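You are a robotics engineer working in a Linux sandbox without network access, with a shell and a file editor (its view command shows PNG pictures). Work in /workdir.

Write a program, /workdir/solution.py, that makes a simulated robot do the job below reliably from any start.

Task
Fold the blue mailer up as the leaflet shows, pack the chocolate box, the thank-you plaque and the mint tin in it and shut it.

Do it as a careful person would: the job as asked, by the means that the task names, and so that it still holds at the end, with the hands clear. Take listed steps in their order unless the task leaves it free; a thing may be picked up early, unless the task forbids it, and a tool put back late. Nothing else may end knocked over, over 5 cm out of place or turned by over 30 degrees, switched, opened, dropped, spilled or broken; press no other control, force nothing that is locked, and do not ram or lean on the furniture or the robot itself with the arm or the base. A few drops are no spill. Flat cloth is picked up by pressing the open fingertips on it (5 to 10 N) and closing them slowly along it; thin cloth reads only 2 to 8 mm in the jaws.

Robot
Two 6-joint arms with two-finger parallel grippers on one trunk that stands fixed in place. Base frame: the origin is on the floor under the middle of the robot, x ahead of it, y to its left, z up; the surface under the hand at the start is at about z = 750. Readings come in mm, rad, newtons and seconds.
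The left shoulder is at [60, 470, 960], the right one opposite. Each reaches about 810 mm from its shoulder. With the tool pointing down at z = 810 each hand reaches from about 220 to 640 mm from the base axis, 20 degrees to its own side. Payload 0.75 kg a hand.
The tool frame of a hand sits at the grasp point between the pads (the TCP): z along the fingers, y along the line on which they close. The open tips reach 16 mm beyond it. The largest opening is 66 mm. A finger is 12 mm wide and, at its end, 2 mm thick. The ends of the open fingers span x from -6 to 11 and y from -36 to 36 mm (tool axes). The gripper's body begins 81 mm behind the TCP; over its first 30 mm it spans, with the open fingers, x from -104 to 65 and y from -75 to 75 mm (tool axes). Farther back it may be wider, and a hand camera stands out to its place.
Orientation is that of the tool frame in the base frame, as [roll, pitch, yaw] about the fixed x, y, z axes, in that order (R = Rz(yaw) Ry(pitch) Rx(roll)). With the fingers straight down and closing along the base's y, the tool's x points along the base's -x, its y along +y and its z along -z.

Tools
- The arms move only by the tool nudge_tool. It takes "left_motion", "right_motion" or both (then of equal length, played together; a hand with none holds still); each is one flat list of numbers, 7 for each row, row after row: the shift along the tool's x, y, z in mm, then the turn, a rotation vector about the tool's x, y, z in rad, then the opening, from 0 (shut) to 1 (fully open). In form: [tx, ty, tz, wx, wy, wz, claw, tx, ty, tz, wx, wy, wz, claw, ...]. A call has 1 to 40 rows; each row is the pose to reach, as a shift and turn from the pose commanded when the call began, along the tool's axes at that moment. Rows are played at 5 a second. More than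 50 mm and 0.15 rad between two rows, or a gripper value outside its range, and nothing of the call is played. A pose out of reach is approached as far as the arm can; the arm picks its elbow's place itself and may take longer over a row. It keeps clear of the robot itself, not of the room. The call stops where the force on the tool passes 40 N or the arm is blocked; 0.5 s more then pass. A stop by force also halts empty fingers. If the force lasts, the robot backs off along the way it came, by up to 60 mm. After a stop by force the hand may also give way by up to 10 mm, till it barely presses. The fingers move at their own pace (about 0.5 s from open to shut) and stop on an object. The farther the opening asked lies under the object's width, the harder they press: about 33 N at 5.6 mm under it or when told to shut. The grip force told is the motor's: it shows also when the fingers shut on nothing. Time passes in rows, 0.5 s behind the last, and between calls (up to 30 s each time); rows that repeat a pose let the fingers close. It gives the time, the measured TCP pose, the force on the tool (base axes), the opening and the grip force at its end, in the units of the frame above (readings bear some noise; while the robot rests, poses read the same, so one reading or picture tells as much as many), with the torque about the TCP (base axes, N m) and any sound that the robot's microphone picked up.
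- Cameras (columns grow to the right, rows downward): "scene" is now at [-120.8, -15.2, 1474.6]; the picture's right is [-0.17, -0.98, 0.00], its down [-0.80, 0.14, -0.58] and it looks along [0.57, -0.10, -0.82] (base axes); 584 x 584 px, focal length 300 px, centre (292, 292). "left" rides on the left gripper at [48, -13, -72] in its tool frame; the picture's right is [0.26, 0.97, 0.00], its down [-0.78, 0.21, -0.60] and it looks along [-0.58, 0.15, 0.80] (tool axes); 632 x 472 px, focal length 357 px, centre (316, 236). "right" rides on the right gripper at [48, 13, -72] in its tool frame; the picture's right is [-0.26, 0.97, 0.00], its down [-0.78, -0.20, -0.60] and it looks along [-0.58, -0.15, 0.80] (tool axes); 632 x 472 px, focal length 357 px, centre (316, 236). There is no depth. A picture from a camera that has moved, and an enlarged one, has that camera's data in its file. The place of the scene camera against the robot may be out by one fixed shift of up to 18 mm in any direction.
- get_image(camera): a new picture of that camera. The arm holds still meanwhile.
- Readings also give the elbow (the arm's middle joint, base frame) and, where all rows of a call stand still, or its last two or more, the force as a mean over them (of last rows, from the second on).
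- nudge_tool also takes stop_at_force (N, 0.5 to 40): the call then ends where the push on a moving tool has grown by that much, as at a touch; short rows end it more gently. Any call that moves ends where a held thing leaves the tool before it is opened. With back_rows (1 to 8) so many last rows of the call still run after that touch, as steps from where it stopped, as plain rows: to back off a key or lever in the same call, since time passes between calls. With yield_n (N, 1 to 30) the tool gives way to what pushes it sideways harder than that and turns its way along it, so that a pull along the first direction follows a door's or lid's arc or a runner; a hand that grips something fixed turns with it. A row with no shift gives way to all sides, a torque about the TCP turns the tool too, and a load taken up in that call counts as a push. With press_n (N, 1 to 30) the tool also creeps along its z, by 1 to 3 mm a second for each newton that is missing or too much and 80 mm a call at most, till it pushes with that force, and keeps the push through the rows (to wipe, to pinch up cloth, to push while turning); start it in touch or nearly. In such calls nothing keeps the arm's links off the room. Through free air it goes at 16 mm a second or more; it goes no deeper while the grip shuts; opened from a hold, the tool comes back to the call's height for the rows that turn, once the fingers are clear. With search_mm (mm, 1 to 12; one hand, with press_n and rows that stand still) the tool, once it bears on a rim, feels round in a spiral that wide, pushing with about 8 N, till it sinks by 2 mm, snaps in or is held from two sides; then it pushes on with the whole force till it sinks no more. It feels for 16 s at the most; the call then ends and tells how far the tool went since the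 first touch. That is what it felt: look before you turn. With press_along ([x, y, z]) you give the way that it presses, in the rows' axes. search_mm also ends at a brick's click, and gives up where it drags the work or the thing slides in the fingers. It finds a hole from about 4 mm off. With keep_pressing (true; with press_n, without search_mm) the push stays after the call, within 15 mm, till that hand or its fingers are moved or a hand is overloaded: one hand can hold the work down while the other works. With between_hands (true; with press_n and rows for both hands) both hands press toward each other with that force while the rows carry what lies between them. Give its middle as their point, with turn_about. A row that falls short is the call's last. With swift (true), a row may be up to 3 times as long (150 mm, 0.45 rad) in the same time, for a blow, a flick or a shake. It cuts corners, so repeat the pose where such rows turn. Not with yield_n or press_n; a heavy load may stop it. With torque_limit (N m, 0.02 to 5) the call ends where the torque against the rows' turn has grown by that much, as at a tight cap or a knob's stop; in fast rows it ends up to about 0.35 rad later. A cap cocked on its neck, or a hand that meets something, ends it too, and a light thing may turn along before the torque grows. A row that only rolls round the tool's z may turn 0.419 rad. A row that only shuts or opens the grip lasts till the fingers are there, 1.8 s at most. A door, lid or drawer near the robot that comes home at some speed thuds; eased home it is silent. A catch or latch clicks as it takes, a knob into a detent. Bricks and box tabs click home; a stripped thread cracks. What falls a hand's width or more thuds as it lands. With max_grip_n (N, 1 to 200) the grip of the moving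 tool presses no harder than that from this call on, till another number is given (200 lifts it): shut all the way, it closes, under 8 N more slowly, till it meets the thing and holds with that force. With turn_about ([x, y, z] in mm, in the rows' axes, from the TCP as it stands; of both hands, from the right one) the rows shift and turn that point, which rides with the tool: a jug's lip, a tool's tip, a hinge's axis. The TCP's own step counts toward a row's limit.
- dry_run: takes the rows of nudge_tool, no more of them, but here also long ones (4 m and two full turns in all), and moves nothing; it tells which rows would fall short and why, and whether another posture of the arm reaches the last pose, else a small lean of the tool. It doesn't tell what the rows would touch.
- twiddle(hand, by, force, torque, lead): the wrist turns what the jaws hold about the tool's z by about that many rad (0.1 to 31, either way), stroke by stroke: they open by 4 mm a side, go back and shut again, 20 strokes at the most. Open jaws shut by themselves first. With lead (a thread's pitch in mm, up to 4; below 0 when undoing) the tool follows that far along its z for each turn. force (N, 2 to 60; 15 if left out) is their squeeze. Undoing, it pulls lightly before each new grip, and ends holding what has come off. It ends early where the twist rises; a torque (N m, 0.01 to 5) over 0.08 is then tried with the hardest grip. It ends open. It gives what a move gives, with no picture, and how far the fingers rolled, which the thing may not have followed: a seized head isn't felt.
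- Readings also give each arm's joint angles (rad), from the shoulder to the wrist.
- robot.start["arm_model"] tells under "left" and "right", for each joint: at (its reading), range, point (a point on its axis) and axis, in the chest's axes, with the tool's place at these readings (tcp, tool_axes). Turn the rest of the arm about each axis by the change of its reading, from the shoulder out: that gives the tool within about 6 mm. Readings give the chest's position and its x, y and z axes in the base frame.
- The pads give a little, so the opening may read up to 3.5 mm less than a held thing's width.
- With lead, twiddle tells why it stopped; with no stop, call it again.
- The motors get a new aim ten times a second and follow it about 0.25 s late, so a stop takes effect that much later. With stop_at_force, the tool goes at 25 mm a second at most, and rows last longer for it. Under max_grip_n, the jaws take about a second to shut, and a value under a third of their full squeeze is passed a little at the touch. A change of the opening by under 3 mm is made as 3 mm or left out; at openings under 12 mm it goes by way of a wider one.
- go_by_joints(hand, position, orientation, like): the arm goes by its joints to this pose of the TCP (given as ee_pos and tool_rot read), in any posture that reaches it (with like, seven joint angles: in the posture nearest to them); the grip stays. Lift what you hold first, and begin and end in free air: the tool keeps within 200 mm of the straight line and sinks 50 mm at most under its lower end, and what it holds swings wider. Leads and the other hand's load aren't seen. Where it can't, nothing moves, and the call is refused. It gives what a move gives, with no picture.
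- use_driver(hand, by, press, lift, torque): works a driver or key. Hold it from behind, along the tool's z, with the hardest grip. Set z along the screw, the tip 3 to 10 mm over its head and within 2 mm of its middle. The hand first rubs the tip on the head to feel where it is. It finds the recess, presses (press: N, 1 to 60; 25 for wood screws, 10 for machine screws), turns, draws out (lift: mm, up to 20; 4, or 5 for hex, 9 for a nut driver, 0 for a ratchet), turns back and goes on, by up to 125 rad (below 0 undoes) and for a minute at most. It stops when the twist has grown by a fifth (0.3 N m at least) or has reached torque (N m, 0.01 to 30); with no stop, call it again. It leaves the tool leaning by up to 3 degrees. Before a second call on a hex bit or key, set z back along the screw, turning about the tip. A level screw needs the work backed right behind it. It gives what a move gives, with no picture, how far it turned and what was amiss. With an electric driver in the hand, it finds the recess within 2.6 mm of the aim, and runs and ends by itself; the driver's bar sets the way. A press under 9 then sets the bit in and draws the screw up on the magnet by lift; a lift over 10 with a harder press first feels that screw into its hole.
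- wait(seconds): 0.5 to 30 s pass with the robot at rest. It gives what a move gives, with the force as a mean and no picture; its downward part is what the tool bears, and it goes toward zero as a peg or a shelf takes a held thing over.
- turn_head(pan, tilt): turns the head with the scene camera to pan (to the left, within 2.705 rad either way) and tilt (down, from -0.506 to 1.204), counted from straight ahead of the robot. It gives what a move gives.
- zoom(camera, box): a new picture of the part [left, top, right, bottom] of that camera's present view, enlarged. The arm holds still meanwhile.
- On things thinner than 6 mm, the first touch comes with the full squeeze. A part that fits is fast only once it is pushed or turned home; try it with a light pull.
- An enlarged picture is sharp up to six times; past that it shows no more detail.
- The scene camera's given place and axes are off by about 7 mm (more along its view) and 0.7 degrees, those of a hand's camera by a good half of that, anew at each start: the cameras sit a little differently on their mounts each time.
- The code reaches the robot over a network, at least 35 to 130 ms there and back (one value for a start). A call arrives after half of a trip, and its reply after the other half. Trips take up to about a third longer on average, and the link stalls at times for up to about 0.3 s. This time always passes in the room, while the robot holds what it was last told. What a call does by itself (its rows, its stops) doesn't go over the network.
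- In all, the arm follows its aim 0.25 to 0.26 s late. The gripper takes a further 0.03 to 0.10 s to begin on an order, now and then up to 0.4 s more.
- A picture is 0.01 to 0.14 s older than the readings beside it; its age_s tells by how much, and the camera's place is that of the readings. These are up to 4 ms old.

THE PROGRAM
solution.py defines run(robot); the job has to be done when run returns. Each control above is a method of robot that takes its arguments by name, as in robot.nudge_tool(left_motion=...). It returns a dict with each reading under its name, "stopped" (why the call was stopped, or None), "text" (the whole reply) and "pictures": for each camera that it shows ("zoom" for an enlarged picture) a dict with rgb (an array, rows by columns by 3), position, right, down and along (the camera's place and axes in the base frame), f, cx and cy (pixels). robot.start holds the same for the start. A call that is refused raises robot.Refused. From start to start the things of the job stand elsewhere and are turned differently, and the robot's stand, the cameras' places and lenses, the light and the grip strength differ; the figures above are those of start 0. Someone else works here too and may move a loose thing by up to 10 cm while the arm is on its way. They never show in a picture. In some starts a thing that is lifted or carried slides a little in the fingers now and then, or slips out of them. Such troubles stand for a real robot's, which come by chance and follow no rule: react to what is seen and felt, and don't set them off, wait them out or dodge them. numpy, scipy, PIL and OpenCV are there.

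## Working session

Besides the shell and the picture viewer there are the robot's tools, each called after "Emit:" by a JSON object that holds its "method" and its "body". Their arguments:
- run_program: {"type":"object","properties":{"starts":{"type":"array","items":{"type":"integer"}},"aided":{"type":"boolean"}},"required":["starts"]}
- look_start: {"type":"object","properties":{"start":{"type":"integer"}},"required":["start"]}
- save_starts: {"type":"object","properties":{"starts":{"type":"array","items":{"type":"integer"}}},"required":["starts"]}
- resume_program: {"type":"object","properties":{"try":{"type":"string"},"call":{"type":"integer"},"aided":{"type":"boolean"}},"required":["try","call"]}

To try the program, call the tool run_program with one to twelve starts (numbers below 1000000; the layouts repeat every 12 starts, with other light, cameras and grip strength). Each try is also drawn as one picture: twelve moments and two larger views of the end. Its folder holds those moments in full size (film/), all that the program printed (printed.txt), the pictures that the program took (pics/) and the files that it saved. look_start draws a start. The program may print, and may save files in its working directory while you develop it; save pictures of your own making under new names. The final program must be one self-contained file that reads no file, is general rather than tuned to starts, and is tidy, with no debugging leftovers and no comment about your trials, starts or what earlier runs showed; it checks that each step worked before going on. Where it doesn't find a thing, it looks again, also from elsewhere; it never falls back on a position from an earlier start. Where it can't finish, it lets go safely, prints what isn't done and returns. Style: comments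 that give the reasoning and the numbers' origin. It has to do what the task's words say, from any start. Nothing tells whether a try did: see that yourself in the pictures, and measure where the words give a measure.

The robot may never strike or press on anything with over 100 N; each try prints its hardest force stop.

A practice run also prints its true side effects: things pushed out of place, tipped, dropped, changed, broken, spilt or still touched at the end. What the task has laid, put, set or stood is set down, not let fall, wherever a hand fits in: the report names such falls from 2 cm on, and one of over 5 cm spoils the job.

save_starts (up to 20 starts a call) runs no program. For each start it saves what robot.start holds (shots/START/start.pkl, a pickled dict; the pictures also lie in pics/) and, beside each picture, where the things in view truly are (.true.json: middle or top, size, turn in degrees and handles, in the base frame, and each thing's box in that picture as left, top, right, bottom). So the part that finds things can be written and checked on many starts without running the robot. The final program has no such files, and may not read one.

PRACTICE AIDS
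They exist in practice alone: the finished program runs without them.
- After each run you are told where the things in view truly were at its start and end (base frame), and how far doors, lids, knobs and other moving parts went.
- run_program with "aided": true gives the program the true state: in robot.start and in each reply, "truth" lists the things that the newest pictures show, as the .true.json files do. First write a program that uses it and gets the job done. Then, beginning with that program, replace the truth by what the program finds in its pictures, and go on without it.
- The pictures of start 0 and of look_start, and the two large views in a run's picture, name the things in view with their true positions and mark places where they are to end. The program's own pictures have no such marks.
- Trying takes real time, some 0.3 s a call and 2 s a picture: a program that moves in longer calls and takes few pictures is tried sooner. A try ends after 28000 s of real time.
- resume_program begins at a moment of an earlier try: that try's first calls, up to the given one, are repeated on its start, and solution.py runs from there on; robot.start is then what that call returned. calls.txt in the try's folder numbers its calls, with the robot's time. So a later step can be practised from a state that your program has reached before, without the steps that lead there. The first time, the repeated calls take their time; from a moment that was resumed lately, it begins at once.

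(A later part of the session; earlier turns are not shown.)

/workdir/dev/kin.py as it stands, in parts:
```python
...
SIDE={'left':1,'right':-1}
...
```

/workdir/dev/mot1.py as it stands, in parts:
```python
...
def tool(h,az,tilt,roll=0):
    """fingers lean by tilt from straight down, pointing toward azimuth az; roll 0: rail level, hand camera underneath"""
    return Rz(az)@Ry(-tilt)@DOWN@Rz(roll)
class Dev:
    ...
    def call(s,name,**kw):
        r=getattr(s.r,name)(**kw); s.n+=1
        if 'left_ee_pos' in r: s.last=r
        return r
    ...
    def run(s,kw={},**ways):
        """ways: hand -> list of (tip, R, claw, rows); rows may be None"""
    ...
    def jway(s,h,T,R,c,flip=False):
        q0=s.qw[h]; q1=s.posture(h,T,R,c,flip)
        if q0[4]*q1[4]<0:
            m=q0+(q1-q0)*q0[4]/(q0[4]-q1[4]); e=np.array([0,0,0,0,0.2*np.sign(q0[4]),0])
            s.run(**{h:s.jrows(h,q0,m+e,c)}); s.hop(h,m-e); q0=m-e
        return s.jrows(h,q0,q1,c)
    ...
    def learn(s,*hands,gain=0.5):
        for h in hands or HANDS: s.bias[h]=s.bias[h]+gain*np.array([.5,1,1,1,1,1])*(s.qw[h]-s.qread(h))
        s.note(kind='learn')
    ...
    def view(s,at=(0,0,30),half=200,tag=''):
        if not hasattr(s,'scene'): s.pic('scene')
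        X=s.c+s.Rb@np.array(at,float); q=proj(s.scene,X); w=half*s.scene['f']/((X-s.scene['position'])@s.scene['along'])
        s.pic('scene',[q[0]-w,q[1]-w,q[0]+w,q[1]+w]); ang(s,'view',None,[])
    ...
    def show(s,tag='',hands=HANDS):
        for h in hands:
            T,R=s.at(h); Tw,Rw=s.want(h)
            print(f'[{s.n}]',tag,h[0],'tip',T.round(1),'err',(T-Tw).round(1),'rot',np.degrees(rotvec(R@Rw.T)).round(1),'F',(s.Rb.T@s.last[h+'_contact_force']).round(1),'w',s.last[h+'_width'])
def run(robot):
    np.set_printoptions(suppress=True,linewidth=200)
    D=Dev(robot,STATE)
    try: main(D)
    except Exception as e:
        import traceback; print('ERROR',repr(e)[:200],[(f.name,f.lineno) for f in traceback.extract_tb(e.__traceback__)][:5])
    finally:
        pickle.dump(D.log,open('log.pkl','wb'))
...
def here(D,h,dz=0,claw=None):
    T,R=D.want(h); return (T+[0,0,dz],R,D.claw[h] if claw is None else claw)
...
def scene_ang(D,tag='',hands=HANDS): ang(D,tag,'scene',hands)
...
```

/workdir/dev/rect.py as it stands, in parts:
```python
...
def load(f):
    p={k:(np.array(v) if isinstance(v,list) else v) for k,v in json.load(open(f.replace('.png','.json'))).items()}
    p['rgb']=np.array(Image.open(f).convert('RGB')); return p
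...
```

```bash
cd /workdir; grep -n "def side_raise" dev/mot1.py; sed -n 256,266p dev/mot1.py; echo ------; cat dev/kin.py; echo ------; cat dev/col.py; cat dev/mk.py; cat dev/mont.py
```

```text
258:def side_raise(D,h,U=0):
    D.run(**{h:[arc(176.7,0,74.8,20,5,-1,4)]+[arc(176.7,a,74.8,20,5,1.2) for a in (3,6,9,12,16,20,25,30,35,40,45,50)]}); ang(D,'up',h,[h])
    side_raise(D,h,U)
def side_raise(D,h,U=0):
    s=SIDE[h]; RT=lambda t:tool(h,-90*s,t,-90*s)
    def arc(piv,a,r,t,Fr=0,Ft=0,n=1,off=0.4,c=1):
        a=np.radians(a); e=np.array([0,s*np.cos(a),np.sin(a)]); k=np.array([0,-s*np.sin(a),np.cos(a)])
        return (np.array([U,s*piv,1.4])+r*e-off*k,RT(t),c,n,-Fr*e+Ft*k)
    D.run(**{h:[arc(176.7,46,92,20,n=2),([U,s*330,60],RT(30),1)]})
    D.fing[h]=-s
    D.run(**{h:[([U,s*266,30],RT(44),0,4),([U,s*264,7],RT(44),0,2)]}); D.learn(h)
    D.run(**{h:[([U,s*240,6],RT(44),0,3)]+[arc(98.1,a,np.interp(a,[2,12,24,40,60,90],[141,136,126,112,101,98]),np.interp(a,[2,12,24,90],[44,58,66,62]),0,0.8,2 if a<30 else 1,1.4,0) for a in (6,12,18,24,32,40,50,60,70,80,88,93)]}); scene_ang(D,'raised',[h])
------
import numpy as np, pickle, json
from scipy.spatial.transform import Rotation as Rot

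def rpy(r): return Rot.from_euler('xyz', r).as_matrix()
def rx(a): c,s=np.cos(a),np.sin(a); return np.array([[1,0,0],[0,c,-s],[0,s,c]])
def ry(a): c,s=np.cos(a),np.sin(a); return np.array([[c,0,s],[0,1,0],[-s,0,c]])
def rz(a): c,s=np.cos(a),np.sin(a); return np.array([[c,-s,0],[s,c,0],[0,0,1]])
def Rz(a): return rz(np.radians(a))
def Ry(a): return ry(np.radians(a))
def Rx(a): return rx(np.radians(a))
def unit(v): v=np.asarray(v,float); return v/np.linalg.norm(v)
def rotvec(R): return Rot.from_matrix(R).as_rotvec()
def rotmat(w): return Rot.from_rotvec(w).as_matrix()
DOWN = np.array([[-1.,0,0],[0,1,0],[0,0,-1]])
HANDS=('left','right')
SIDE={'left':1,'right':-1}
UPPER=np.array([59.55,0,300.]); FORE=300.; HAND=199.7
Q_LO=np.array([-3.054,-1.815,0.035,-3.054,-1.832,-3.054]); Q_HI=np.array([3.054,1.221,3.106,3.054,2.199,3.054])
FLANGE=np.array([[0,0,1.],[0,1,0],[-1,0,0]])
def shoulder(h): return np.array([60.,470.*SIDE[h],960.])
def joints(r,h):
    """read joint angles, all counted as on the right arm"""
    q=np.array(r[h+'_joint angles'])[[0,1,3,4,5,6]]
    return q*np.array([-1,1,1,-1,1,-1]) if h=='left' else q
def chain(h,q):
    S=shoulder(h); R1=rz(q[0]); R2=R1@ry(q[1]); E=S+R2@UPPER
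    R3=R2@ry(q[2]-np.pi/2); W=E+R3[:,0]*FORE; R4=R3@rx(q[3]); R5=R4@ry(q[4]); R6=R5@rx(q[5])
    P=W+R6[:,0]*HAND
    axes=np.array([[0,0,1.],R1[:,1],R1[:,1],R3[:,0],R4[:,1],R5[:,0]]); pts=np.array([S,S,E,W,W,W])
    return P,R6@FLANGE,axes,pts
def fk(h,q): return chain(h,q)[:2]
def jac(h,q):
    P,R,a,p=chain(h,q); return np.r_[np.cross(a,P-p).T,a.T]
def ik(h,P,R,near=None):
    S=shoulder(h); W=np.asarray(P)-R[:,2]*HAND-S
    q1=np.arctan2(W[1],W[0]); r=np.hypot(W[0],W[1]); d=np.linalg.norm(W); L=np.linalg.norm(UPPER)
    if d>L+FORE-0.01 or d<30: return None
    b=np.arctan2(UPPER[0],UPPER[2])
    up=np.arctan2(r,W[2])-np.arccos((L*L+d*d-FORE**2)/(2*L*d))
    q2=up-b; q3=np.pi-np.arccos((L*L+FORE**2-d*d)/(2*L*FORE))+b
    M=(rz(q1)@ry(q2+q3-np.pi/2)).T@R@FLANGE.T
    q5=np.arccos(np.clip(M[0,0],-1,1)); q4=np.arctan2(M[1,0],-M[2,0]); q6=np.arctan2(M[0,1],M[0,2])
    q=np.array([q1,q2,q3,q4,q5,q6])
    if near is not None:
        alt=q+[0,0,0,np.pi,-2*q5,np.pi]
        c=[]
        for k in (q,alt):
            k=k.copy(); k[[3,5]]=near[[3,5]]+(k[[3,5]]-near[[3,5]]+np.pi)%(2*np.pi)-np.pi; c.append(k)
        q=min(c,key=lambda k:np.abs(k-near).sum())
    return q
def within(q,m=0.03): return q is not None and (q>Q_LO+m).all() and (q<Q_HI-m).all()
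------
exec(open('/workdir/dev/kin.py').read())
from scipy.spatial import ConvexHull, cKDTree
import cv2
np.set_printoptions(suppress=True,linewidth=200)
TIP=np.array([3.6,0,15.4])
def tool(h,az,tilt,roll=0): return Rz(az)@Ry(-tilt)@DOWN@Rz(roll)
def surf(V,step=4):
    V=np.array(V,float); out=[]
    for a,b,c in V[ConvexHull(V).simplices]:
        n=int(max(np.linalg.norm(a-b),np.linalg.norm(a-c),np.linalg.norm(b-c))/step)+1
        i,j=np.meshgrid(range(n+1),range(n+1)); k=i+j<=n
        out.append(a+np.outer(i[k],b-a)/n+np.outer(j[k],c-a)/n)
    P=np.concatenate(out); return P[np.unique(np.round(P/(step*0.7)),axis=0,return_index=True)[1]]
def boxv(x,y,z): return [(a,b,c) for a in x for b in y for c in z]
FING=surf(boxv((-1.4,8.6),(0,2),(15.4,))+boxv((-21,21.5),(4,23.5),(-33,))+boxv((-27,27),(5.7,25.5),(-50,))+boxv((-19,19),(5,26),(-72,)),3)
FIX={'rail':surf(boxv((-19,19),(-75,75),(-72,-97))),'body':surf(boxv((-32,32),(-36,36),(-97,-215)),6),
 'bracket':np.r_[surf(boxv((-108,-65),(-22,22),(-135,-93))),surf(boxv((-65,-30),(-14,14),(-135,-105)))]}
CAM=surf(boxv((41,59),(-9,9),(-91,-73)))
def gripper(h,T,R,claw,fing=0):
    P=np.array(T,float)-R@(TIP+[0,fing*33*claw,0]); parts=dict(FIX,cam=CAM+[0,-13*SIDE[h],0])
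    parts['f+']=FING+[0,33*claw,0]; parts['f-']=(FING+[0,33*claw,0])*[1,-1,1]
    return {k:v@R.T+P for k,v in parts.items()},P
def qof(h,T,R,claw,fing=0,c=(385,-20),flip=False):
    P=np.array(T,float)-R@(TIP+[0,fing*33*claw,0])+[c[0],c[1],750]; q=ik(h,P,R)
    if q is not None and flip: q=q+[0,0,0,np.pi,-2*q[4],np.pi]; q[[3,5]]=(q[[3,5]]+np.pi)%(2*np.pi)-np.pi
    return q
def fill(poly,step=3):
    poly=np.array(poly,float); lo,hi=poly.min(0),poly.max(0)
    g=np.stack(np.meshgrid(np.arange(lo[0],hi[0],step),np.arange(lo[1],hi[1],step)),-1).reshape(-1,2); g=g[[cv2.pointPolygonTest(poly.astype(np.float32),(float(a),float(b)),False)>=0 for a,b in g]]
    e=np.concatenate([np.linspace(a,b,int(np.linalg.norm(a-b)/step)+2) for a,b in zip(poly,np.roll(poly,-1,0))])
    g=np.r_[g,e]; return np.c_[g,g[:,0]*0]
rect=lambda u0,u1,v0,v1:[(u0,v0),(u1,v0),(u1,v1),(u0,v1)]
EAR=[(59.3,94.9),(59.3,146.5),(113.5,146.5),(127,121),(128.5,94.9)]
PAN={'fw':(None,(-56.5,0),(0,1),rect(-130.5,-56.5,-94.9,94.9)),'bw':(None,(56.5,0),(0,-1),rect(56.5,131.4,-94.9,94.9)),
 'lid':('bw',(131.4,0),(0,-1),rect(131.4,238.5,-87.2,87.2)),'tf':('lid',(238.5,0),(0,-1),[(238.5,82),(284,82),(300,75),(307,59),(307,-59),(300,-75),(284,-82),(238.5,-82)])}
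for n,s in (('l',1),('r',-1)):
    m=lambda P,a=1:[(a*u,s*v) for u,v in P]
    PAN[n+'be']=('bw',(0,s*94.9),(s,0),m(EAR)); PAN[n+'fe']=('fw',(0,s*94.9),(s,0),m(EAR,-1))
    PAN[n+'wing']=('lid',(0,s*87.2),(s,0),m([(132,87.2),(134,100),(137.5,111),(146,124),(160,138),(178.5,152),(209.5,152),(231.5,87.2)]))
    PAN[n+'ow']=(None,(0,s*98.1),(s,0),m(rect(-57.5,57.5,98.1,173.3))); PAN[n+'wt']=(n+'ow',(0,s*173.3),(s,0),m(rect(-57.5,57.5,173.3,180.1)))
    PAN[n+'iw']=(n+'wt',(0,s*180.1),(s,0),m([(-53.5,180.1),(53.5,180.1),(50.7,251.5),(-50.7,251.5)]))
PTS={k:fill(v[3]) for k,v in PAN.items()}
def frames(A):
    F={None:(np.eye(3),np.array([0,0,1.4]))}
    for k,(par,p,ax,_) in PAN.items():
        R0,t0=F[par]; Q=rotmat(np.radians(A.get(k,0))*np.array([*ax,0.])); p=np.array([*p,0.]); F[k]=(R0@Q,t0+R0@(p-Q@p))
    return F
def panels(A,only=None):
    F=frames(A); return {k:PTS[k]@F[k][0].T+F[k][1] for k in PAN if (k in only if only else abs((PTS[k]@F[k][0].T+F[k][1])[:,2]).max()>6)}
def dist(A,B,limit=25,skip=()):
    out=[]
    for b,Q in B.items():
        t=None
        for a,P in A.items():
            if (a,b) in skip or ((P.min(0)-Q.max(0)>limit)|(Q.min(0)-P.max(0)>limit)).any(): continue
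            t=t or cKDTree(Q); d=t.query(P,distance_upper_bound=limit)[0].min()
            if d<limit: out.append((round(d,1),a,b))
    return sorted(out)
def room(G,c=(385,-20),limit=20):
    out=[]
    for k,P in G.items():
        if k[0]!='f' and P[:,2].min()<limit: out.append((round(P[:,2].min(),1),k,'table'))
        x=P[:,0]+c[0]-168; z=P[:,2]-83; d=np.where((x<0)&(z<0),np.maximum(x,z),np.hypot(np.maximum(x,0),np.maximum(z,0))).min()
        if d<limit: out.append((round(d,1),k,'deck'))
    return sorted(out)
def fmt(L): return ' '.join(f'{a}/{b}={d:.0f}' for d,a,b in L)
import sys,pickle,glob
exp=sys.argv[1]; state=None
if len(sys.argv)>2:
    d=glob.glob(f'/workdir/runs/{int(sys.argv[2]):03d}_*')[0]; log=pickle.load(open(d+'/log.pkl','rb')); n=int(sys.argv[3])
    e=[e for e in log if e['n']==n][-1]; state=e['state']; print(d,n,e['kind'])
open('/workdir/solution.py','w').write(open('/workdir/dev/kin.py').read()+open('/workdir/dev/mot1.py').read()+f'STATE={state!r}\n'+open(exp).read())
import sys,glob
from PIL import Image, ImageDraw
def mont(files,cols,out='/tmp/m.png',scale=1.0,gain=1.0):
    ims=[Image.open(f).convert('RGB') for f in files]
    w=max(i.size[0] for i in ims);h=max(i.size[1] for i in ims)
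    w2,h2=int(w*scale),int(h*scale)
    W=Image.new('RGB',(w2*cols,h2*((len(ims)+cols-1)//cols)))
    for k,(i,f) in enumerate(zip(ims,files)):
        i=i.resize((int(i.size[0]*scale),int(i.size[1]*scale)),Image.LANCZOS)
        if gain!=1: i=i.point(lambda v:int(255*(v/255)**(1/gain)))
        ImageDraw.Draw(i).text((3,3),f.split('/')[-1],fill=(255,255,0))
        W.paste(i,((k%cols)*w2,(k//cols)*h2))
    W.save(out)
if __name__=='__main__':
    cols=int(sys.argv[1]);scale=float(sys.argv[2]);gain=float(sys.argv[3])
    mont(sys.argv[4:],cols,scale=scale,gain=gain)
```

```bash
cd /workdir; ls shots shots/2 shots/2/pics; ls runs/052_start2 runs/052_start2/pics | head -60; ls pics | head
```

```text
shots:
0
1
10
11
2
3
4
5
6
7
8
9

shots/2:
pics
start.pkl

shots/2/pics:
000_left.json
000_left.png
000_left.true.json
000_right.json
000_right.png
000_right.true.json
000_scene.json
000_scene.png
000_scene.true.json
runs/052_start2:
calls.txt
film
film.png
log.pkl
pics
printed.txt
solution.py

runs/052_start2/pics:
332_zoom.json
332_zoom.png
333_scene.json
333_scene.png
340_scene.json
340_scene.png
341_scene.json
341_scene.png
350_scene.json
350_scene.png
351_scene.json
351_scene.png
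358_scene.json
358_scene.png
359_scene.json
359_scene.png
360_zoom.json
360_zoom.png
364_scene.json
364_scene.png
366_scene.json
366_scene.png
368_scene.json
368_scene.png
370_scene.json
370_scene.png
372_scene.json
372_scene.png
374_scene.json
374_scene.png
375_zoom.json
375_zoom.png
377_scene.json
377_scene.png
380_scene.json
380_scene.png
383_scene.json
383_scene.png
385_zoom.json
385_zoom.png
```

View /workdir/runs/052_start2/pics/360_zoom.png

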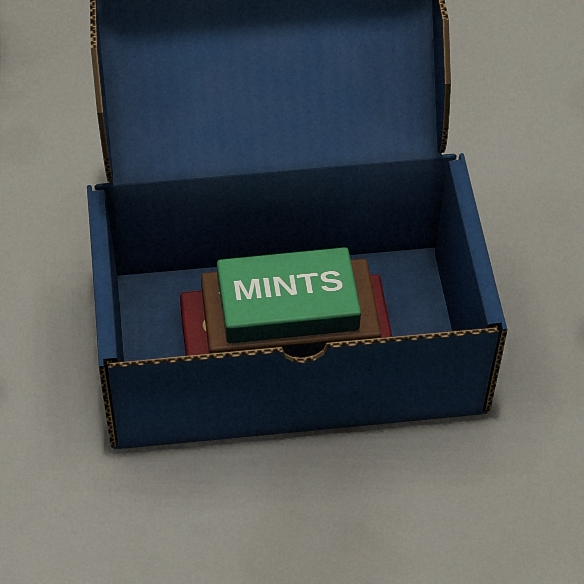

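View /workdir/start0/pics/000_scene.png

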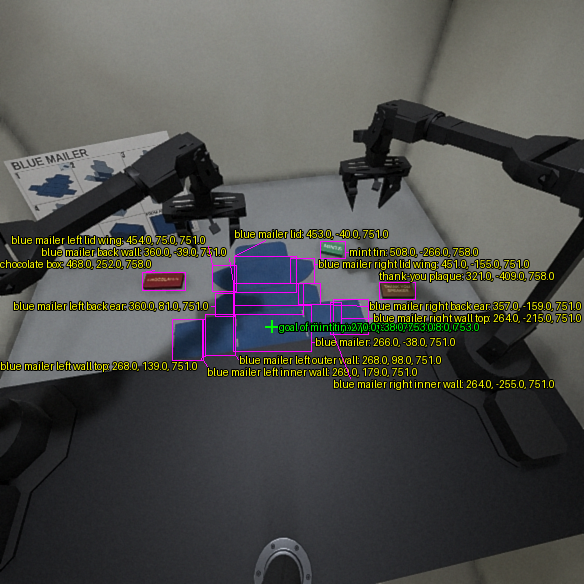

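```bash
cd /workdir; cat runs/052_start2/printed.txt | tail -42; python3 - <<'E'
import pickle,json
for i in range(12):
    s=pickle.load(open(f'shots/{i}/start.pkl','rb'))
    print(i,s['chest position'],s['chest axes'][0],s['left_ee_pos'],s['right_ee_pos'],s['arm_model']['left']['tcp'] if 'tcp' in s['arm_model']['left'] else '')
E
```

```text
[276] down l tip [ 87.1 383.7   3. ] err [-1.2  0.4 -1. ] rot [ 0.1  0.2 -0.1] F [ 2.  -1.1  3.3] w 66.0
[277] grip l tip [ 86.3 384.3   1.4] err [-1.9  1.  -2.6] rot [0.2 0.3 0.2] F [ 1.2 -0.2  3.1] w 49.3
[278] over l tip [ 3.4  2.3 15.4] err [ 1.4  2.3 -2.8] rot [ 0.4 -0.1  0.2] F [ 0.9 -2.9  2.7] w 49.3
[279] set l tip [3.3 1.3 5. ] err [1.3 1.3 0.8] rot [ 0.3 -0.1  0.2] F [-7.7 14.6  9.7] w 49.3
281  lfe=90 liw=91 lwing=89 low=90 lwt=89 lid=-36 rfe=90 riw=86 rwing=96 row=90 rwt=94 ([395.0, -16.0, 751.0], 7.0, 0)
[('chocolate box', array([ 4.,  1., 11.]), -83.0, 0)]
284 hop right 1.2 [-0.1  0.4  0.2  2.2 -0.1 -2. ]
[286] down r tip [ -95. -334.    3.] err [-1.6  1.  -1. ] rot [0.1 0.3 0.2] F [-0.6  0.3  3.7] w 66.0
[287] grip r tip [ -94.  -334.4    2.6] err [-0.6  0.5 -1.4] rot [0.1 0.  0.1] F [0.  0.3 6.3] w 51.1
[288] over r tip [ 2.  -1.9 33.3] err [-0.  -1.9 -3.1] rot [-0.3  0.2  0.4] F [ 0.1 -0.1  1.8] w 51.1
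[289] set r tip [ 2.6 -1.2 23. ] err [ 0.6 -1.2  0.6] rot [-0.1  0.   0.1] F [ 1.4  1.  10.1] w 51.1
291  fw=89 ([395.0, -16.0, 751.0], 7.0, 0)
[('thank-you plaque', array([ 3., -1., 28.]), -83.0, 0)]
[294] down r tip [  14.6 -343.7    3.1] err [-0.9 -0.4 -0.9] rot [-0.1 -0.  -0.3] F [1.1 0.2 2. ] w 65.7
[295] grip r tip [  14.5 -343.9    2.5] err [-0.9 -0.7 -1.5] rot [-0.  -0.  -0.3] F [1.  0.1 5.7] w 44.0
[296] over r tip [ 1.9 -0.3 47.6] err [-0.1 -0.3 -4.7] rot [-0.3 -0.1 -0.3] F [0.5 1.  1.8] w 44.0
[297] set r tip [ 2.2 -1.  39.1] err [ 0.2 -1.   0.8] rot [-0.1  0.  -0.1] F [2.  3.2 9.2] w 44.0
299   ([395.0, -16.0, 751.0], 7.0, 0)
[('mint tin', array([ 2.,  1., 44.]), -82.0, 0)]
300 box [395.  -16.3] 7.0 fw=89 lfe=90 liw=91 lwing=89 low=90 lwt=89 rfe=90 riw=86 rwing=96 row=90 rwt=94
301 view  ([395.0, -16.0, 751.0], 7.0, 0)
[303] hold l tip [-17.7  93.6  77. ] err [-2.7  2.6 -3.5] rot [ 2.  -0.8 -1.4] F [-7.1 11.2 30.9] w 0.0
305 behind bw=89 lfe=91 liw=86 lwt=93 tf=60 ([395.0, -17.0, 751.0], 7.0, 0) [152.  -14.7 193. ]
307  bw=90 lid=0 tf=70 ([395.0, -17.0, 751.0], 7.0, 0) [ 47.8 -14.7 195.8]
[307]  r tip [ 47.8 -14.7 195.8] err [-2.5  0.3 -4.3] rot [-0.9  0.1  0.6] F [10.2  4.2  0.4] w 59.8
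309  lid=24 ([396.0, -17.0, 751.0], 7.0, 0) [ -3.6 -16.7 181.6]
[309]  r tip [ -3.6 -16.7 181.6] err [-2.  -1.7 -0.9] rot [-0.8 -0.4  0.6] F [7.7 4.8 0. ] w 59.5
311  lid=48 tf=72 ([396.0, -17.0, 751.0], 7.0, 0) [-32.6 -15.4 150.7]
[311]  r tip [-32.6 -15.4 150.7] err [-4.6 -0.4 -2.8] rot [-0.5 -0.   0.5] F [-4.2 -1.6  9. ] w 58.9
313  lfe=90 liw=87 lid=67 tf=74 ([405.0, -15.0, 751.0], 10.0, 0) [-29.5 -15.8 125.3]
[313]  r tip [-29.5 -15.8 125.3] err [-0.3 -0.8  0.4] rot [-0.3 -0.6  0.1] F [-12.5  -6.3   8.2] w 46.5
315  lwt=92 lid=80 tf=63 ([410.0, -13.0, 751.0], 12.0, 0) [-34.5 -16.7 101.7]
[315]  r tip [-34.5 -16.7 101.7] err [ 3.8 -1.7  1.4] rot [ 0.1 -0.3 -0.8] F [-4.1  1.6  6.6] w 62.6
316 view bw=86 tf=62 ([410.0, -13.0, 751.0], 12.0, 0)
318  fw=91 liw=89 lwing=95 lwt=90 lid=86 tf=61 ([466.0, 34.0, 751.0], 46.0, 0) [-16.   -9.2  90.6]
321 down bw=90 liw=101 lwing=97 lwt=78 lid=47 tf=62 ([432.0, 127.0, 770.0], 54.0, 10) [ -3.2 -28.8  53.5]
324 off  ([432.0, 128.0, 770.0], 54.0, 10)
326 view liw=102 ([431.0, 129.0, 771.0], 54.0, 10)
0 [0.1, -0.0, 960.0] [1.0, 0.0, 0.0] [348.1, 54.4, 1005.3] [431.3, -304.4, 993.8] [348.0, 54.4, 45.3]
1 [-0.1, -0.0, 959.9] [1.0, 0.0, 0.0] [343.5, 78.8, 1013.0] [259.9, -125.1, 1082.8] [343.4, 79.0, 52.9]
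2 [-0.0, 0.0, 960.1] [1.0, 0.0, 0.0] [350.2, 32.4, 988.3] [404.3, -363.6, 985.0] [350.3, 32.4, 28.2]
3 [-0.0, -0.1, 959.9] [1.0, 0.0, 0.0] [340.0, 92.9, 988.9] [312.1, -165.1, 1084.3] [340.1, 93.0, 29.1]
4 [-0.1, 0.0, 960.2] [1.0, 0.0, 0.0] [326.6, 133.2, 1005.1] [373.9, -184.0, 1012.1] [326.6, 133.2, 45.0]
5 [-0.0, -0.1, 960.0] [1.0, 0.0, 0.0] [341.9, 83.7, 1028.0] [362.7, -277.1, 1024.8] [342.0, 83.8, 68.0]
6 [0.0, -0.0, 960.0] [1.0, 0.0, 0.0] [350.2, 36.1, 994.8] [332.2, -324.8, 985.6] [350.2, 36.1, 34.7]
7 [-0.0, 0.0, 960.2] [1.0, 0.0004, 0.0] [347.3, 58.0, 1013.1] [354.2, -220.6, 1052.5] [347.3, 58.0, 53.0]
8 [0.0, -0.1, 959.8] [1.0, 0.0004, 0.0] [285.0, 44.0, 1042.8] [352.3, -224.0, 1027.9] [285.0, 43.8, 82.8]
9 [-0.1, -0.0, 959.9] [1.0, 0.0, 0.0] [344.8, 72.2, 992.0] [344.9, -234.9, 988.9] [344.7, 72.2, 32.0]
10 [-0.0, -0.1, 960.1] [1.0, 0.0004, 0.0] [350.9, 23.8, 999.6] [343.6, -237.5, 1078.4] [351.0, 23.8, 39.7]
11 [0.0, -0.0, 960.0] [1.0, 0.0, 0.0] [347.5, 55.9, 1000.8] [409.6, -316.5, 1069.1] [347.6, 56.0, 40.8]
```

```bash
cd /workdir; cat >> dev/mot1.py <<'E'
def shut(D,h='right',o='left',d=36,V=30):
    s=SIDE[h]; so=SIDE[o]; D.fing[o]=0; D.bias[o]*=0; D.bias[h]*=0
    RH=tool(o,-90*so,68,-90*so); R=tool(h,-90*s,50); D.fing[h]=-s
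    def P(e,th,w,n=3,out=0,F=0):
        e,a=np.radians([e,th-e]); K=np.array([57.5-107*np.cos(e),V,76.3+107*np.sin(e)]); nn=np.array([-np.sin(a),0,np.cos(a)])
        return (K+d*np.array([-np.cos(a),0,-np.sin(a)])+(1.4+out)*nn+[0,0,3.8],R,w/66,n,-F*nn)
    D.run(**{o:D.jway(o,[-38,so*150,110],RH,0)+[([-38,so*91,96],RH,0)]}); D.learn(o,gain=0.8)
    D.run(**{o:[([-38,so*91,80.5],RH,0,4,[0,0,-14])]}); D.show('hold',[o])
    T=P(130,60,60,out=35)[0]
    D.run(**{h:D.jway(h,[T[0],s*170,T[2]],R,60/66)+[P(130,60,60,None,35)]}); D.learn(h); scene_ang(D,'behind',[h])
    for way in ([P(128,62,60,F=1),P(114,66,60,F=2),P(100,68,60,F=2)],[P(88,70,60,F=2),P(75,72,60,F=2)],[P(65,76,60,F=2),P(58,84,60,F=2.5)],[P(52,98,60,F=3)],[P(47,112,56,F=3.5)],[P(40,114,58,F=3.5)],[P(32,113,63,F=3.5)]):
        D.run(**{h:way}); scene_ang(D,'',[h]); D.show('',[h])
    D.view([0,0,70],150)
E
cat > /tmp/e.py <<'E'
def main(D):
    shut(D)
E
python3 dev/mk.py /tmp/e.py 52 301
```

```text
/workdir/runs/052_start2 301 pic
```

Emit:
{"method": "resume_program", "body": {"try": "052_start2", "call": 301, "aided": true}}

```text
start 2: the program ran to its end; ended at 497 s after 2 calls; force stops 0; side effects: gift box left roll is still touched; picture: runs/053_start2/film.png
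truly, at the start (base frame, mm): blue mailer middle [346.0, -65.0, 751.0], turned -74.0 degrees; chocolate box middle [434.0, 375.0, 758.0], turned -63.0 degrees; blue mailer inside top [350.0, -64.0, 753.0], turned -74.0 degrees; thank-you plaque middle [287.0, -351.0, 758.0], turned -83.0 degrees; mint tin middle [449.0, -361.0, 758.0], turned -79.0 degrees; blue mailer left outer wall middle [309.0, 66.0, 751.0], turned to -0.0 degrees (shut 90.0, open 0.0); blue mailer left back ear middle [402.0, 76.0, 751.0], turned to 0.0 degrees (shut 90.0, open 0.0); blue mailer right inner wall middle [405.0, -274.0, 751.0], turned to 0.0 degrees (shut 90.0, open 0.0); blue mailer left wall top middle [297.0, 105.0, 751.0], turned to 0.0 degrees (shut 90.0, open 0.0); blue mailer back wall middle [436.0, -39.0, 751.0], turned to -0.0 degrees (shut 90.0, open 0.0); blue mailer right wall top middle [394.0, -235.0, 751.0], turned to 0.0 degrees (shut 90.0, open 0.0); blue mailer left inner wall middle [286.0, 144.0, 751.0], turned to 0.0 degrees (shut 90.0, open 0.0); blue mailer left front ear middle [224.0, 25.0, 751.0], turned to -0.0 degrees (shut 90.0, open 0.0); blue mailer left lid wing middle [493.0, 96.0, 751.0], turned to 0.0 degrees (shut 90.0, open 0.0); blue mailer front wall middle [256.0, -91.0, 751.0], turned to -0.0 degrees (shut 90.0, open 0.0); blue mailer right outer wall middle [383.0, -196.0, 751.0], turned to -0.0 degrees (shut 90.0, open 0.0)
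truly, at the end (base frame, mm): blue mailer middle [395.0, -16.0, 751.0], turned -83.0 degrees; chocolate box middle [397.0, -15.0, 761.0], turned -83.0 degrees; blue mailer inside top [399.0, -16.0, 753.0], turned -83.0 degrees; thank-you plaque middle [396.0, -17.0, 778.0], turned -83.0 degrees; mint tin middle [395.0, -15.0, 794.0], turned -82.0 degrees; blue mailer left wall top middle [384.0, 77.0, 826.0], turned to 94.1 degrees (shut 90.0, open 0.0); blue mailer left front ear middle [352.0, 74.0, 788.0], turned to 90.2 degrees (shut 90.0, open 0.0); blue mailer left outer wall middle [383.0, 81.0, 789.0], turned to 90.3 degrees (shut 90.0, open 0.0); blue mailer left inner wall middle [384.0, 75.0, 789.0], turned to 86.1 degrees (shut 90.0, open 0.0); blue mailer front wall middle [338.0, -23.0, 789.0], turned to 89.4 degrees (shut 90.0, open 0.0); blue mailer left lid wing middle [452.0, 79.0, 887.0], turned to 89.0 degrees (shut 90.0, open 0.0); blue mailer right wall top middle [406.0, -111.0, 826.0], turned to 93.9 degrees (shut 90.0, open 0.0); blue mailer right outer wall middle [407.0, -114.0, 789.0], turned to 89.6 degrees (shut 90.0, open 0.0); blue mailer right front ear middle [375.0, -114.0, 788.0], turned to 89.5 degrees (shut 90.0, open 0.0); blue mailer right inner wall middle [406.0, -107.0, 789.0], turned to 85.6 degrees (shut 90.0, open 0.0); blue mailer back wall middle [452.0, -9.0, 789.0], turned to 89.1 degrees (shut 90.0, open 0.0)
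truly, parts that move: blue mailer left outer wall turns from 90 (shut) to 0 (open) degrees: -0 at the start, -0 to 90.4 on the way, 90.3 at the end; blue mailer left back ear turns from 90 (shut) to 0 (open) degrees: 0 at the start, 0 to 0 on the way, 0 at the end; blue mailer right inner wall turns from 90 (shut) to 0 (open) degrees: 0 at the start, 0 to 85.6 on the way, 85.6 at the end; blue mailer left wall top turns from 90 (shut) to 0 (open) degrees: 0 at the start, 0 to 94.1 on the way, 94.1 at the end; blue mailer back wall turns from 90 (shut) to 0 (open) degrees: -0 at the start, -0 to 89.1 on the way, 89.1 at the end; blue mailer right wall top turns from 90 (shut) to 0 (open) degrees: 0 at the start, 0 to 93.9 on the way, 93.9 at the end; blue mailer left inner wall turns from 90 (shut) to 0 (open) degrees: 0 at the start, 0 to 90.6 on the way, 86.1 at the end; blue mailer left front ear turns from 90 (shut) to 0 (open) degrees: -0 at the start, -0 to 90.2 on the way, 90.2 at the end
[303] hold l tip [-39.8  92.9  77.1] err [-1.8  1.9 -3.4] rot [ 1.8 -1.2 -1.5] F [-6.8  8.2 25.7] w 0.0
ERROR RuntimeError('right cannot reach [148. -56. 208.] None') [('run', 197), ('main', 530), ('shut', 524), ('run', 108), ('solve', 89)]
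```

```bash
cd /workdir; cat > /tmp/e.py <<'E'
def main(D):
    shut(D,V=-12)
E
python3 dev/mk.py /tmp/e.py 52 301
```

```text
/workdir/runs/052_start2 301 pic
```

Emit:
{"method": "resume_program", "body": {"try": "052_start2", "call": 301, "aided": true}}

```text
start 2: the program ran to its end; ended at 497 s after 2 calls; force stops 0; side effects: gift box left roll is still touched; picture: runs/054_start2/film.png
truly, at the start (base frame, mm): blue mailer middle [346.0, -65.0, 751.0], turned -74.0 degrees; chocolate box middle [434.0, 375.0, 758.0], turned -63.0 degrees; blue mailer inside top [350.0, -64.0, 753.0], turned -74.0 degrees; thank-you plaque middle [287.0, -351.0, 758.0], turned -83.0 degrees; mint tin middle [449.0, -361.0, 758.0], turned -79.0 degrees; blue mailer left outer wall middle [309.0, 66.0, 751.0], turned to -0.0 degrees (shut 90.0, open 0.0); blue mailer left back ear middle [402.0, 76.0, 751.0], turned to 0.0 degrees (shut 90.0, open 0.0); blue mailer right inner wall middle [405.0, -274.0, 751.0], turned to 0.0 degrees (shut 90.0, open 0.0); blue mailer left wall top middle [297.0, 105.0, 751.0], turned to 0.0 degrees (shut 90.0, open 0.0); blue mailer back wall middle [436.0, -39.0, 751.0], turned to -0.0 degrees (shut 90.0, open 0.0); blue mailer right wall top middle [394.0, -235.0, 751.0], turned to 0.0 degrees (shut 90.0, open 0.0); blue mailer left inner wall middle [286.0, 144.0, 751.0], turned to 0.0 degrees (shut 90.0, open 0.0); blue mailer left front ear middle [224.0, 25.0, 751.0], turned to -0.0 degrees (shut 90.0, open 0.0); blue mailer left lid wing middle [493.0, 96.0, 751.0], turned to 0.0 degrees (shut 90.0, open 0.0); blue mailer front wall middle [256.0, -91.0, 751.0], turned to -0.0 degrees (shut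 90.0, open 0.0); blue mailer right outer wall middle [383.0, -196.0, 751.0], turned to -0.0 degrees (shut 90.0, open 0.0)
truly, at the end (base frame, mm): blue mailer middle [395.0, -16.0, 751.0], turned -83.0 degrees; chocolate box middle [397.0, -15.0, 761.0], turned -83.0 degrees; blue mailer inside top [399.0, -16.0, 753.0], turned -83.0 degrees; thank-you plaque middle [396.0, -17.0, 778.0], turned -83.0 degrees; mint tin middle [395.0, -15.0, 794.0], turned -82.0 degrees; blue mailer left wall top middle [384.0, 77.0, 826.0], turned to 94.1 degrees (shut 90.0, open 0.0); blue mailer left front ear middle [352.0, 74.0, 788.0], turned to 90.2 degrees (shut 90.0, open 0.0); blue mailer left outer wall middle [383.0, 81.0, 789.0], turned to 90.3 degrees (shut 90.0, open 0.0); blue mailer left inner wall middle [384.0, 75.0, 789.0], turned to 86.1 degrees (shut 90.0, open 0.0); blue mailer front wall middle [338.0, -23.0, 789.0], turned to 89.4 degrees (shut 90.0, open 0.0); blue mailer left lid wing middle [452.0, 79.0, 887.0], turned to 89.0 degrees (shut 90.0, open 0.0); blue mailer right wall top middle [406.0, -111.0, 826.0], turned to 93.9 degrees (shut 90.0, open 0.0); blue mailer right outer wall middle [407.0, -114.0, 789.0], turned to 89.6 degrees (shut 90.0, open 0.0); blue mailer right front ear middle [375.0, -114.0, 788.0], turned to 89.5 degrees (shut 90.0, open 0.0); blue mailer right inner wall middle [406.0, -107.0, 789.0], turned to 85.6 degrees (shut 90.0, open 0.0); blue mailer back wall middle [452.0, -9.0, 789.0], turned to 89.1 degrees (shut 90.0, open 0.0)
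truly, parts that move: blue mailer left outer wall turns from 90 (shut) to 0 (open) degrees: -0 at the start, -0 to 90.3 on the way, 90.3 at the end; blue mailer left back ear turns from 90 (shut) to 0 (open) degrees: 0 at the start, 0 to 0 on the way, 0 at the end; blue mailer right inner wall turns from 90 (shut) to 0 (open) degrees: 0 at the start, 0 to 85.6 on the way, 85.6 at the end; blue mailer left wall top turns from 90 (shut) to 0 (open) degrees: 0 at the start, 0 to 94.1 on the way, 94.1 at the end; blue mailer back wall turns from 90 (shut) to 0 (open) degrees: -0 at the start, -0 to 89.1 on the way, 89.1 at the end; blue mailer right wall top turns from 90 (shut) to 0 (open) degrees: 0 at the start, 0 to 93.9 on the way, 93.9 at the end; blue mailer left inner wall turns from 90 (shut) to 0 (open) degrees: 0 at the start, 0 to 90.6 on the way, 86.1 at the end; blue mailer left front ear turns from 90 (shut) to 0 (open) degrees: -0 at the start, -0 to 90.2 on the way, 90.2 at the end
[303] hold l tip [-40.1  93.1  77.1] err [-2.1  2.1 -3.4] rot [ 1.8 -1.  -1.4] F [-6.3  8.  25.1] w 0.0
ERROR RuntimeError('right cannot reach [148. -65. 208.] None') [('run', 197), ('main', 530), ('shut', 524), ('run', 108), ('solve', 89)]
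```

```bash
cd /workdir; cat > dev/dry.py <<'E'
"""offline reach check of solution.py with a perfect robot: python3 dev/dry.py run call"""
import sys,pickle,glob,io,contextlib,numpy as np,os
src=open('/workdir/solution.py').read(); G={}; exec(src,G)
d=glob.glob(f'/workdir/runs/{int(sys.argv[1]):03d}_*')[0]; log=pickle.load(open(d+'/log.pkl','rb')); n=int(sys.argv[2])
e=[e for e in log if e['n']==n][-1]; pic=[x for x in log if x['kind']=='pic' and x['n']<=n and x['cam']=='scene' and x['truth']]
pic=pic[-1] if pic else [x for x in log if x['kind']=='pic'][0]
Rot=G['Rot']
class Fake:
    def __init__(s):
        s.r=dict(e['r'],text='',stopped=None,truth=pic['truth']); s.start=dict(s.r); s.cmd=pickle.loads(e['state'])['cmd']; s.calls=0; s.rows=0
    def set(s,h,P,R,near=None):
        s.cmd[h]=(P,R); q=G['ik'](h,P,R,G['joints'](s.r,h) if near is None else near)
        if q is None: print('FAKE out of reach',h,P); return
        s.r[h+'_ee_pos']=P; s.r[h+'_tool_rot']=Rot.from_matrix(R).as_euler('xyz'); s.r[h+'_joint angles']=np.insert(q*(np.array([-1,1,1,-1,1,-1]) if h=='left' else 1),2,0)
    def nudge_tool(s,**k):
        s.calls+=1
        for h in G['HANDS']:
            if h+'_motion' in k:
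                P0,R0=s.cmd[h]; rows=np.reshape(k[h+'_motion'],(-1,7))
                for r in rows: s.set(h,P0+R0@r[:3],R0@G['rotmat'](r[3:6]))
        s.rows+=len(rows); return dict(s.r)
    def go_by_joints(s,hand,position,orientation,like):
        s.set(hand,np.array(position),G['rpy'](orientation),np.delete(like,2)*(np.array([-1,1,1,-1,1,-1]) if hand=='left' else 1)); return dict(s.r)
    def wait(s,**k): return dict(s.r)
    def get_image(s,camera): return dict(s.r,pictures={camera:pic['pic']})
    def zoom(s,**k): return dict(s.r,pictures={'zoom':pic['pic']})
os.chdir('/tmp'); out=io.StringIO(); f=Fake()
with contextlib.redirect_stdout(out): G['run'](f)
print([l for l in out.getvalue().split('\n') if 'ERROR' in l or 'FAKE' in l] or 'dry ok',f.calls,'calls',f.rows,'rows')
E
cat >> dev/mot1.py <<'E'
def shut(D,h='right',o='left',d=36,V=-12):
    s=SIDE[h]; so=SIDE[o]; D.fing[o]=0; D.bias[o]*=0; D.bias[h]*=0
    RH=tool(o,-90*so,68,-90*so); RT=lambda e:tool(h,-s*np.interp(e,[70,120],[90,60]),50); R=RT(0); D.fing[h]=-s
    def P(e,th,w,n=3,out=0,F=0):
        R=RT(e); e,a=np.radians([e,th-e]); K=np.array([57.5-107*np.cos(e),V,76.3+107*np.sin(e)]); nn=np.array([-np.sin(a),0,np.cos(a)])
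        return (K+d*np.array([-np.cos(a),0,-np.sin(a)])+(1.4+out)*nn+[0,0,3.8],R,w/66,n,-F*nn)
    D.run(**{o:D.jway(o,[-38,so*150,110],RH,0)+[([-38,so*91,96],RH,0)]}); D.learn(o,gain=0.8)
    D.run(**{o:[([-38,so*91,80.5],RH,0,4,[0,0,-14])]}); D.show('hold',[o])
    T=P(130,60,0,out=35)[0]
    D.run(**{h:D.jway(h,[T[0],s*170,T[2]],RT(130),0)+[P(130,60,0,None,35)]}); D.learn(h); scene_ang(D,'behind',[h])
    for way in ([P(128,62,0,F=1),P(114,66,0,F=2),P(100,68,20,F=2)],[P(88,70,40,F=2),P(75,72,60,F=2)],[P(65,76,60,F=2),P(58,84,60,F=2.5)],[P(52,98,60,F=3)],[P(47,112,56,F=3.5)],[P(40,114,58,F=3.5)],[P(32,113,63,F=3.5)]):
        D.run(**{h:way}); scene_ang(D,'',[h]); D.show('',[h])
    D.view([0,0,70],150)
E
python3 dev/mk.py /tmp/e.py 52 301; python3 dev/dry.py 52 301
```

```text
/workdir/runs/052_start2 301 pic
dry ok 10 calls 95 rows
```

Emit:
{"method": "resume_program", "body": {"try": "052_start2", "call": 301, "aided": true}}

```text
start 2: the program ran to its end; ended at 516 s after 19 calls; force stops 0; side effects: gift box lid is still touched; gift box flap is still touched; gift box left roll is still touched; picture: runs/055_start2/film.png
truly, at the start (base frame, mm): blue mailer middle [346.0, -65.0, 751.0], turned -74.0 degrees; chocolate box middle [434.0, 375.0, 758.0], turned -63.0 degrees; blue mailer inside top [350.0, -64.0, 753.0], turned -74.0 degrees; thank-you plaque middle [287.0, -351.0, 758.0], turned -83.0 degrees; mint tin middle [449.0, -361.0, 758.0], turned -79.0 degrees; blue mailer left outer wall middle [309.0, 66.0, 751.0], turned to -0.0 degrees (shut 90.0, open 0.0); blue mailer left back ear middle [402.0, 76.0, 751.0], turned to 0.0 degrees (shut 90.0, open 0.0); blue mailer right inner wall middle [405.0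, -274.0, 751.0], turned to 0.0 degrees (shut 90.0, open 0.0); blue mailer left wall top middle [297.0, 105.0, 751.0], turned to 0.0 degrees (shut 90.0, open 0.0); blue mailer back wall middle [436.0, -39.0, 751.0], turned to -0.0 degrees (shut 90.0, open 0.0); blue mailer right wall top middle [394.0, -235.0, 751.0], turned to 0.0 degrees (shut 90.0, open 0.0); blue mailer left inner wall middle [286.0, 144.0, 751.0], turned to 0.0 degrees (shut 90.0, open 0.0); blue mailer left front ear middle [224.0, 25.0, 751.0], turned to -0.0 degrees (shut 90.0, open 0.0); blue mailer left lid wing middle [493.0, 96.0, 751.0], turned to 0.0 degrees (shut 90.0, open 0.0); blue mailer front wall middle [256.0, -91.0, 751.0], turned to -0.0 degrees (shut 90.0, open 0.0); blue mailer right outer wall middle [383.0, -196.0, 751.0], turned to -0.0 degrees (shut 90.0, open 0.0)
truly, at the end (base frame, mm): blue mailer middle [396.0, -17.0, 751.0], turned -83.0 degrees; chocolate box middle [399.0, -15.0, 761.0], turned -83.0 degrees; thank-you plaque middle [397.0, -17.0, 778.0], turned -83.0 degrees; blue mailer lid middle [409.0, -15.0, 855.0], turned to 61.7 degrees (shut 90.0, open 0.0); blue mailer left wall top middle [385.0, 77.0, 826.0], turned to 91.8 degrees (shut 90.0, open 0.0); blue mailer left lid wing middle [384.0, 70.0, 830.0], turned to 89.2 degrees (shut 90.0, open 0.0); blue mailer tuck flap middle [359.0, -22.0, 849.0], turned to 114.3 degrees (shut 90.0, open 0.0); blue mailer left front ear middle [353.0, 73.0, 788.0], turned to 90.9 degrees (shut 90.0, open 0.0); blue mailer left outer wall middle [384.0, 80.0, 789.0], turned to 90.4 degrees (shut 90.0, open 0.0); blue mailer left inner wall middle [385.0, 73.0, 789.0], turned to 87.7 degrees (shut 90.0, open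 0.0); blue mailer right lid wing middle [406.0, -100.0, 831.0], turned to 96.1 degrees (shut 90.0, open 0.0); blue mailer right wall top middle [408.0, -111.0, 826.0], turned to 93.8 degrees (shut 90.0, open 0.0); blue mailer left back ear middle [417.0, 81.0, 789.0], turned to 91.0 degrees (shut 90.0, open 0.0); blue mailer front wall middle [340.0, -24.0, 789.0], turned to 89.4 degrees (shut 90.0, open 0.0); blue mailer back wall middle [454.0, -9.0, 789.0], turned to 87.3 degrees (shut 90.0, open 0.0); blue mailer right inner wall middle [408.0, -107.0, 789.0], turned to 85.7 degrees (shut 90.0, open 0.0)
truly, parts that move: blue mailer left outer wall turns from 90 (shut) to 0 (open) degrees: -0 at the start, -0 to 90.4 on the way, 90.4 at the end; blue mailer left back ear turns from 90 (shut) to 0 (open) degrees: 0 at the start, 0 to 91 on the way, 91 at the end; blue mailer right inner wall turns from 90 (shut) to 0 (open) degrees: 0 at the start, 0 to 85.7 on the way, 85.7 at the end; blue mailer left wall top turns from 90 (shut) to 0 (open) degrees: 0 at the start, 0 to 94.1 on the way, 91.8 at the end; blue mailer back wall turns from 90 (shut) to 0 (open) degrees: -0 at the start, -0 to 90.4 on the way, 87.3 at the end; blue mailer right wall top turns from 90 (shut) to 0 (open) degrees: 0 at the start, 0 to 93.9 on the way, 93.8 at the end; blue mailer left inner wall turns from 90 (shut) to 0 (open) degrees: 0 at the start, 0 to 90.6 on the way, 87.7 at the end; blue mailer left front ear turns from 90 (shut) to 0 (open) degrees: -0 at the start, -0 to 90.9 on the way, 90.9 at the end
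[303] hold l tip [-40.3  92.9  77.3] err [-2.3  1.9 -3.2] rot [ 1.8 -0.8 -1.4] F [-6.8  8.1 25.8] w 0.0
305 behind bw=89 fw=89 lfe=91 liw=87 lwing=89 low=90 lwt=93 lid=-34 rwing=96 rwt=94 tf=62 ([395.0, -17.0, 751.0], 7.0, 0) [146.9 -12.1 200.9]
307  bw=90 lid=-4 tf=71 ([395.0, -17.0, 751.0], 7.0, 0) [ 42.7 -11.  202. ]
[307]  r tip [ 42.7 -11.  202. ] err [-3.6  1.  -3.7] rot [-0.7 -0.   0.8] F [ 7.7  4.9 -0.1] w 19.8
309  lid=22 ([395.0, -17.0, 751.0], 7.0, 0) [ -6.8 -13.8 181.6]
[309]  r tip [ -6.8 -13.8 181.6] err [-0.7 -1.8 -5.1] rot [-1.1 -0.   0.3] F [-6.9 -3.1  2. ] w 60.5
311  lid=39 tf=88 ([395.0, -17.0, 751.0], 7.0, 0) [-32.1 -13.6 151.2]
[311]  r tip [-32.1 -13.6 151.2] err [ 0.1 -1.6 -5.1] rot [-0.9  0.1 -0.1] F [-0.7  0.9  6.3] w 60.8
313  lwt=92 lid=46 tf=104 ([396.0, -17.0, 751.0], 7.0, 0) [-34.1 -13.6 136.3]
[313]  r tip [-34.1 -13.6 136.3] err [ 0.3 -1.6 -3.2] rot [-0.7  0.2 -0.4] F [-1.5  0.2  7.1] w 60.8
315  bw=88 liw=88 lid=53 tf=114 ([396.0, -17.0, 751.0], 7.0, 0) [-31.6 -12.3 124.8]
[315]  r tip [-31.6 -12.3 124.8] err [ 0.4 -0.3 -1.6] rot [-0.3  0.2 -0.7] F [-4.5 -0.3  7.8] w 56.4
317  bw=86 lid=60 ([396.0, -17.0, 751.0], 7.0, 0) [-34.1 -12.3 114.6]
[317]  r tip [-34.1 -12.3 114.6] err [ 1.7 -0.3 -0. ] rot [-0.3  0.5 -1.3] F [-5.1 -1.   6.2] w 56.4
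319  bw=87 lid=62 ([396.0, -17.0, 751.0], 7.0, 0) [-36.1 -12.5 102.4]
[319]  r tip [-36.1 -12.5 102.4] err [ 4.1 -0.5  0.9] rot [ 0.1 -0.4 -1. ] F [-3.4 -1.2  7.2] w 64.5
320 view riw=86 row=90 ([396.0, -17.0, 751.0], 7.0, 0)
```

```bash
cd /workdir; ls runs/055_start2/pics runs/055_start2/film; cp $(ls runs/055_start2/pics/*zoom.png | tail -1) /tmp/m.png
```

```text
runs/055_start2/film:
00_490s.png
01_504s.png
02_507s.png
03_507s.png
04_509s.png
05_510s.png
06_512s.png
07_513s.png
08_514s.png
09_514s.png
10_515s.png
11_516s.png

runs/055_start2/pics:
365_zoom.json
365_zoom.png
369_scene.json
369_scene.png
371_scene.json
371_scene.png
373_scene.json
373_scene.png
375_scene.json
375_scene.png
377_scene.json
377_scene.png
379_scene.json
379_scene.png
381_scene.json
381_scene.png
383_scene.json
383_scene.png
384_zoom.json
384_zoom.png
```

View /tmp/m.png

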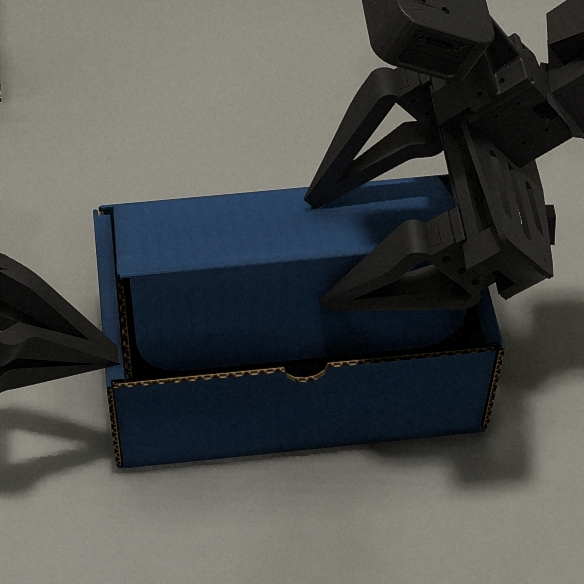

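```bash
cd /workdir; cat > /tmp/e.py <<'E'
def main(D):
    h='right'; o='left'; s=-1; so=1; V=-12; R=tool(h,-90*s,50)
    D.fing[h]=s; A=lambda u,z,F,c=1,n=3:([u,V,z+3.8],R,c,n,[0,0,-F])
    D.run(**{h:[A(18,96,3),A(8,89,3)]}); scene_ang(D,'',[h])
    D.run(**{o:[here(D,o,12),([-38,so*180,110],None,0)]})
    D.run(**{h:[A(4,83,4),A(2,77.7,6)]}); scene_ang(D,'down',[h]); D.show('',[h])
    D.run(**{h:[A(2,110,0)]}); scene_ang(D,'off',[h]); D.call('wait',seconds=3); scene_ang(D,'off',[h])
    D.run(**{h:[A(-30,110,0,0),A(-30,90,0,0),A(-30,77.7,10,0,4)]}); scene_ang(D,'press',[h]); D.show('',[h]); D.call('wait',seconds=10)
    D.run(**{h:[A(-30,90,0,0),A(-30,130,0,0),([0,s*200,140],R,0)]}); scene_ang(D,'off',[]); D.call('wait',seconds=30); D.view([0,0,70],150); scene_ang(D,'off',[])
E
python3 dev/mk.py /tmp/e.py 55 320; python3 dev/dry.py 55 320
```

```text
/workdir/runs/055_start2 320 pic
dry ok 6 calls 44 rows
```

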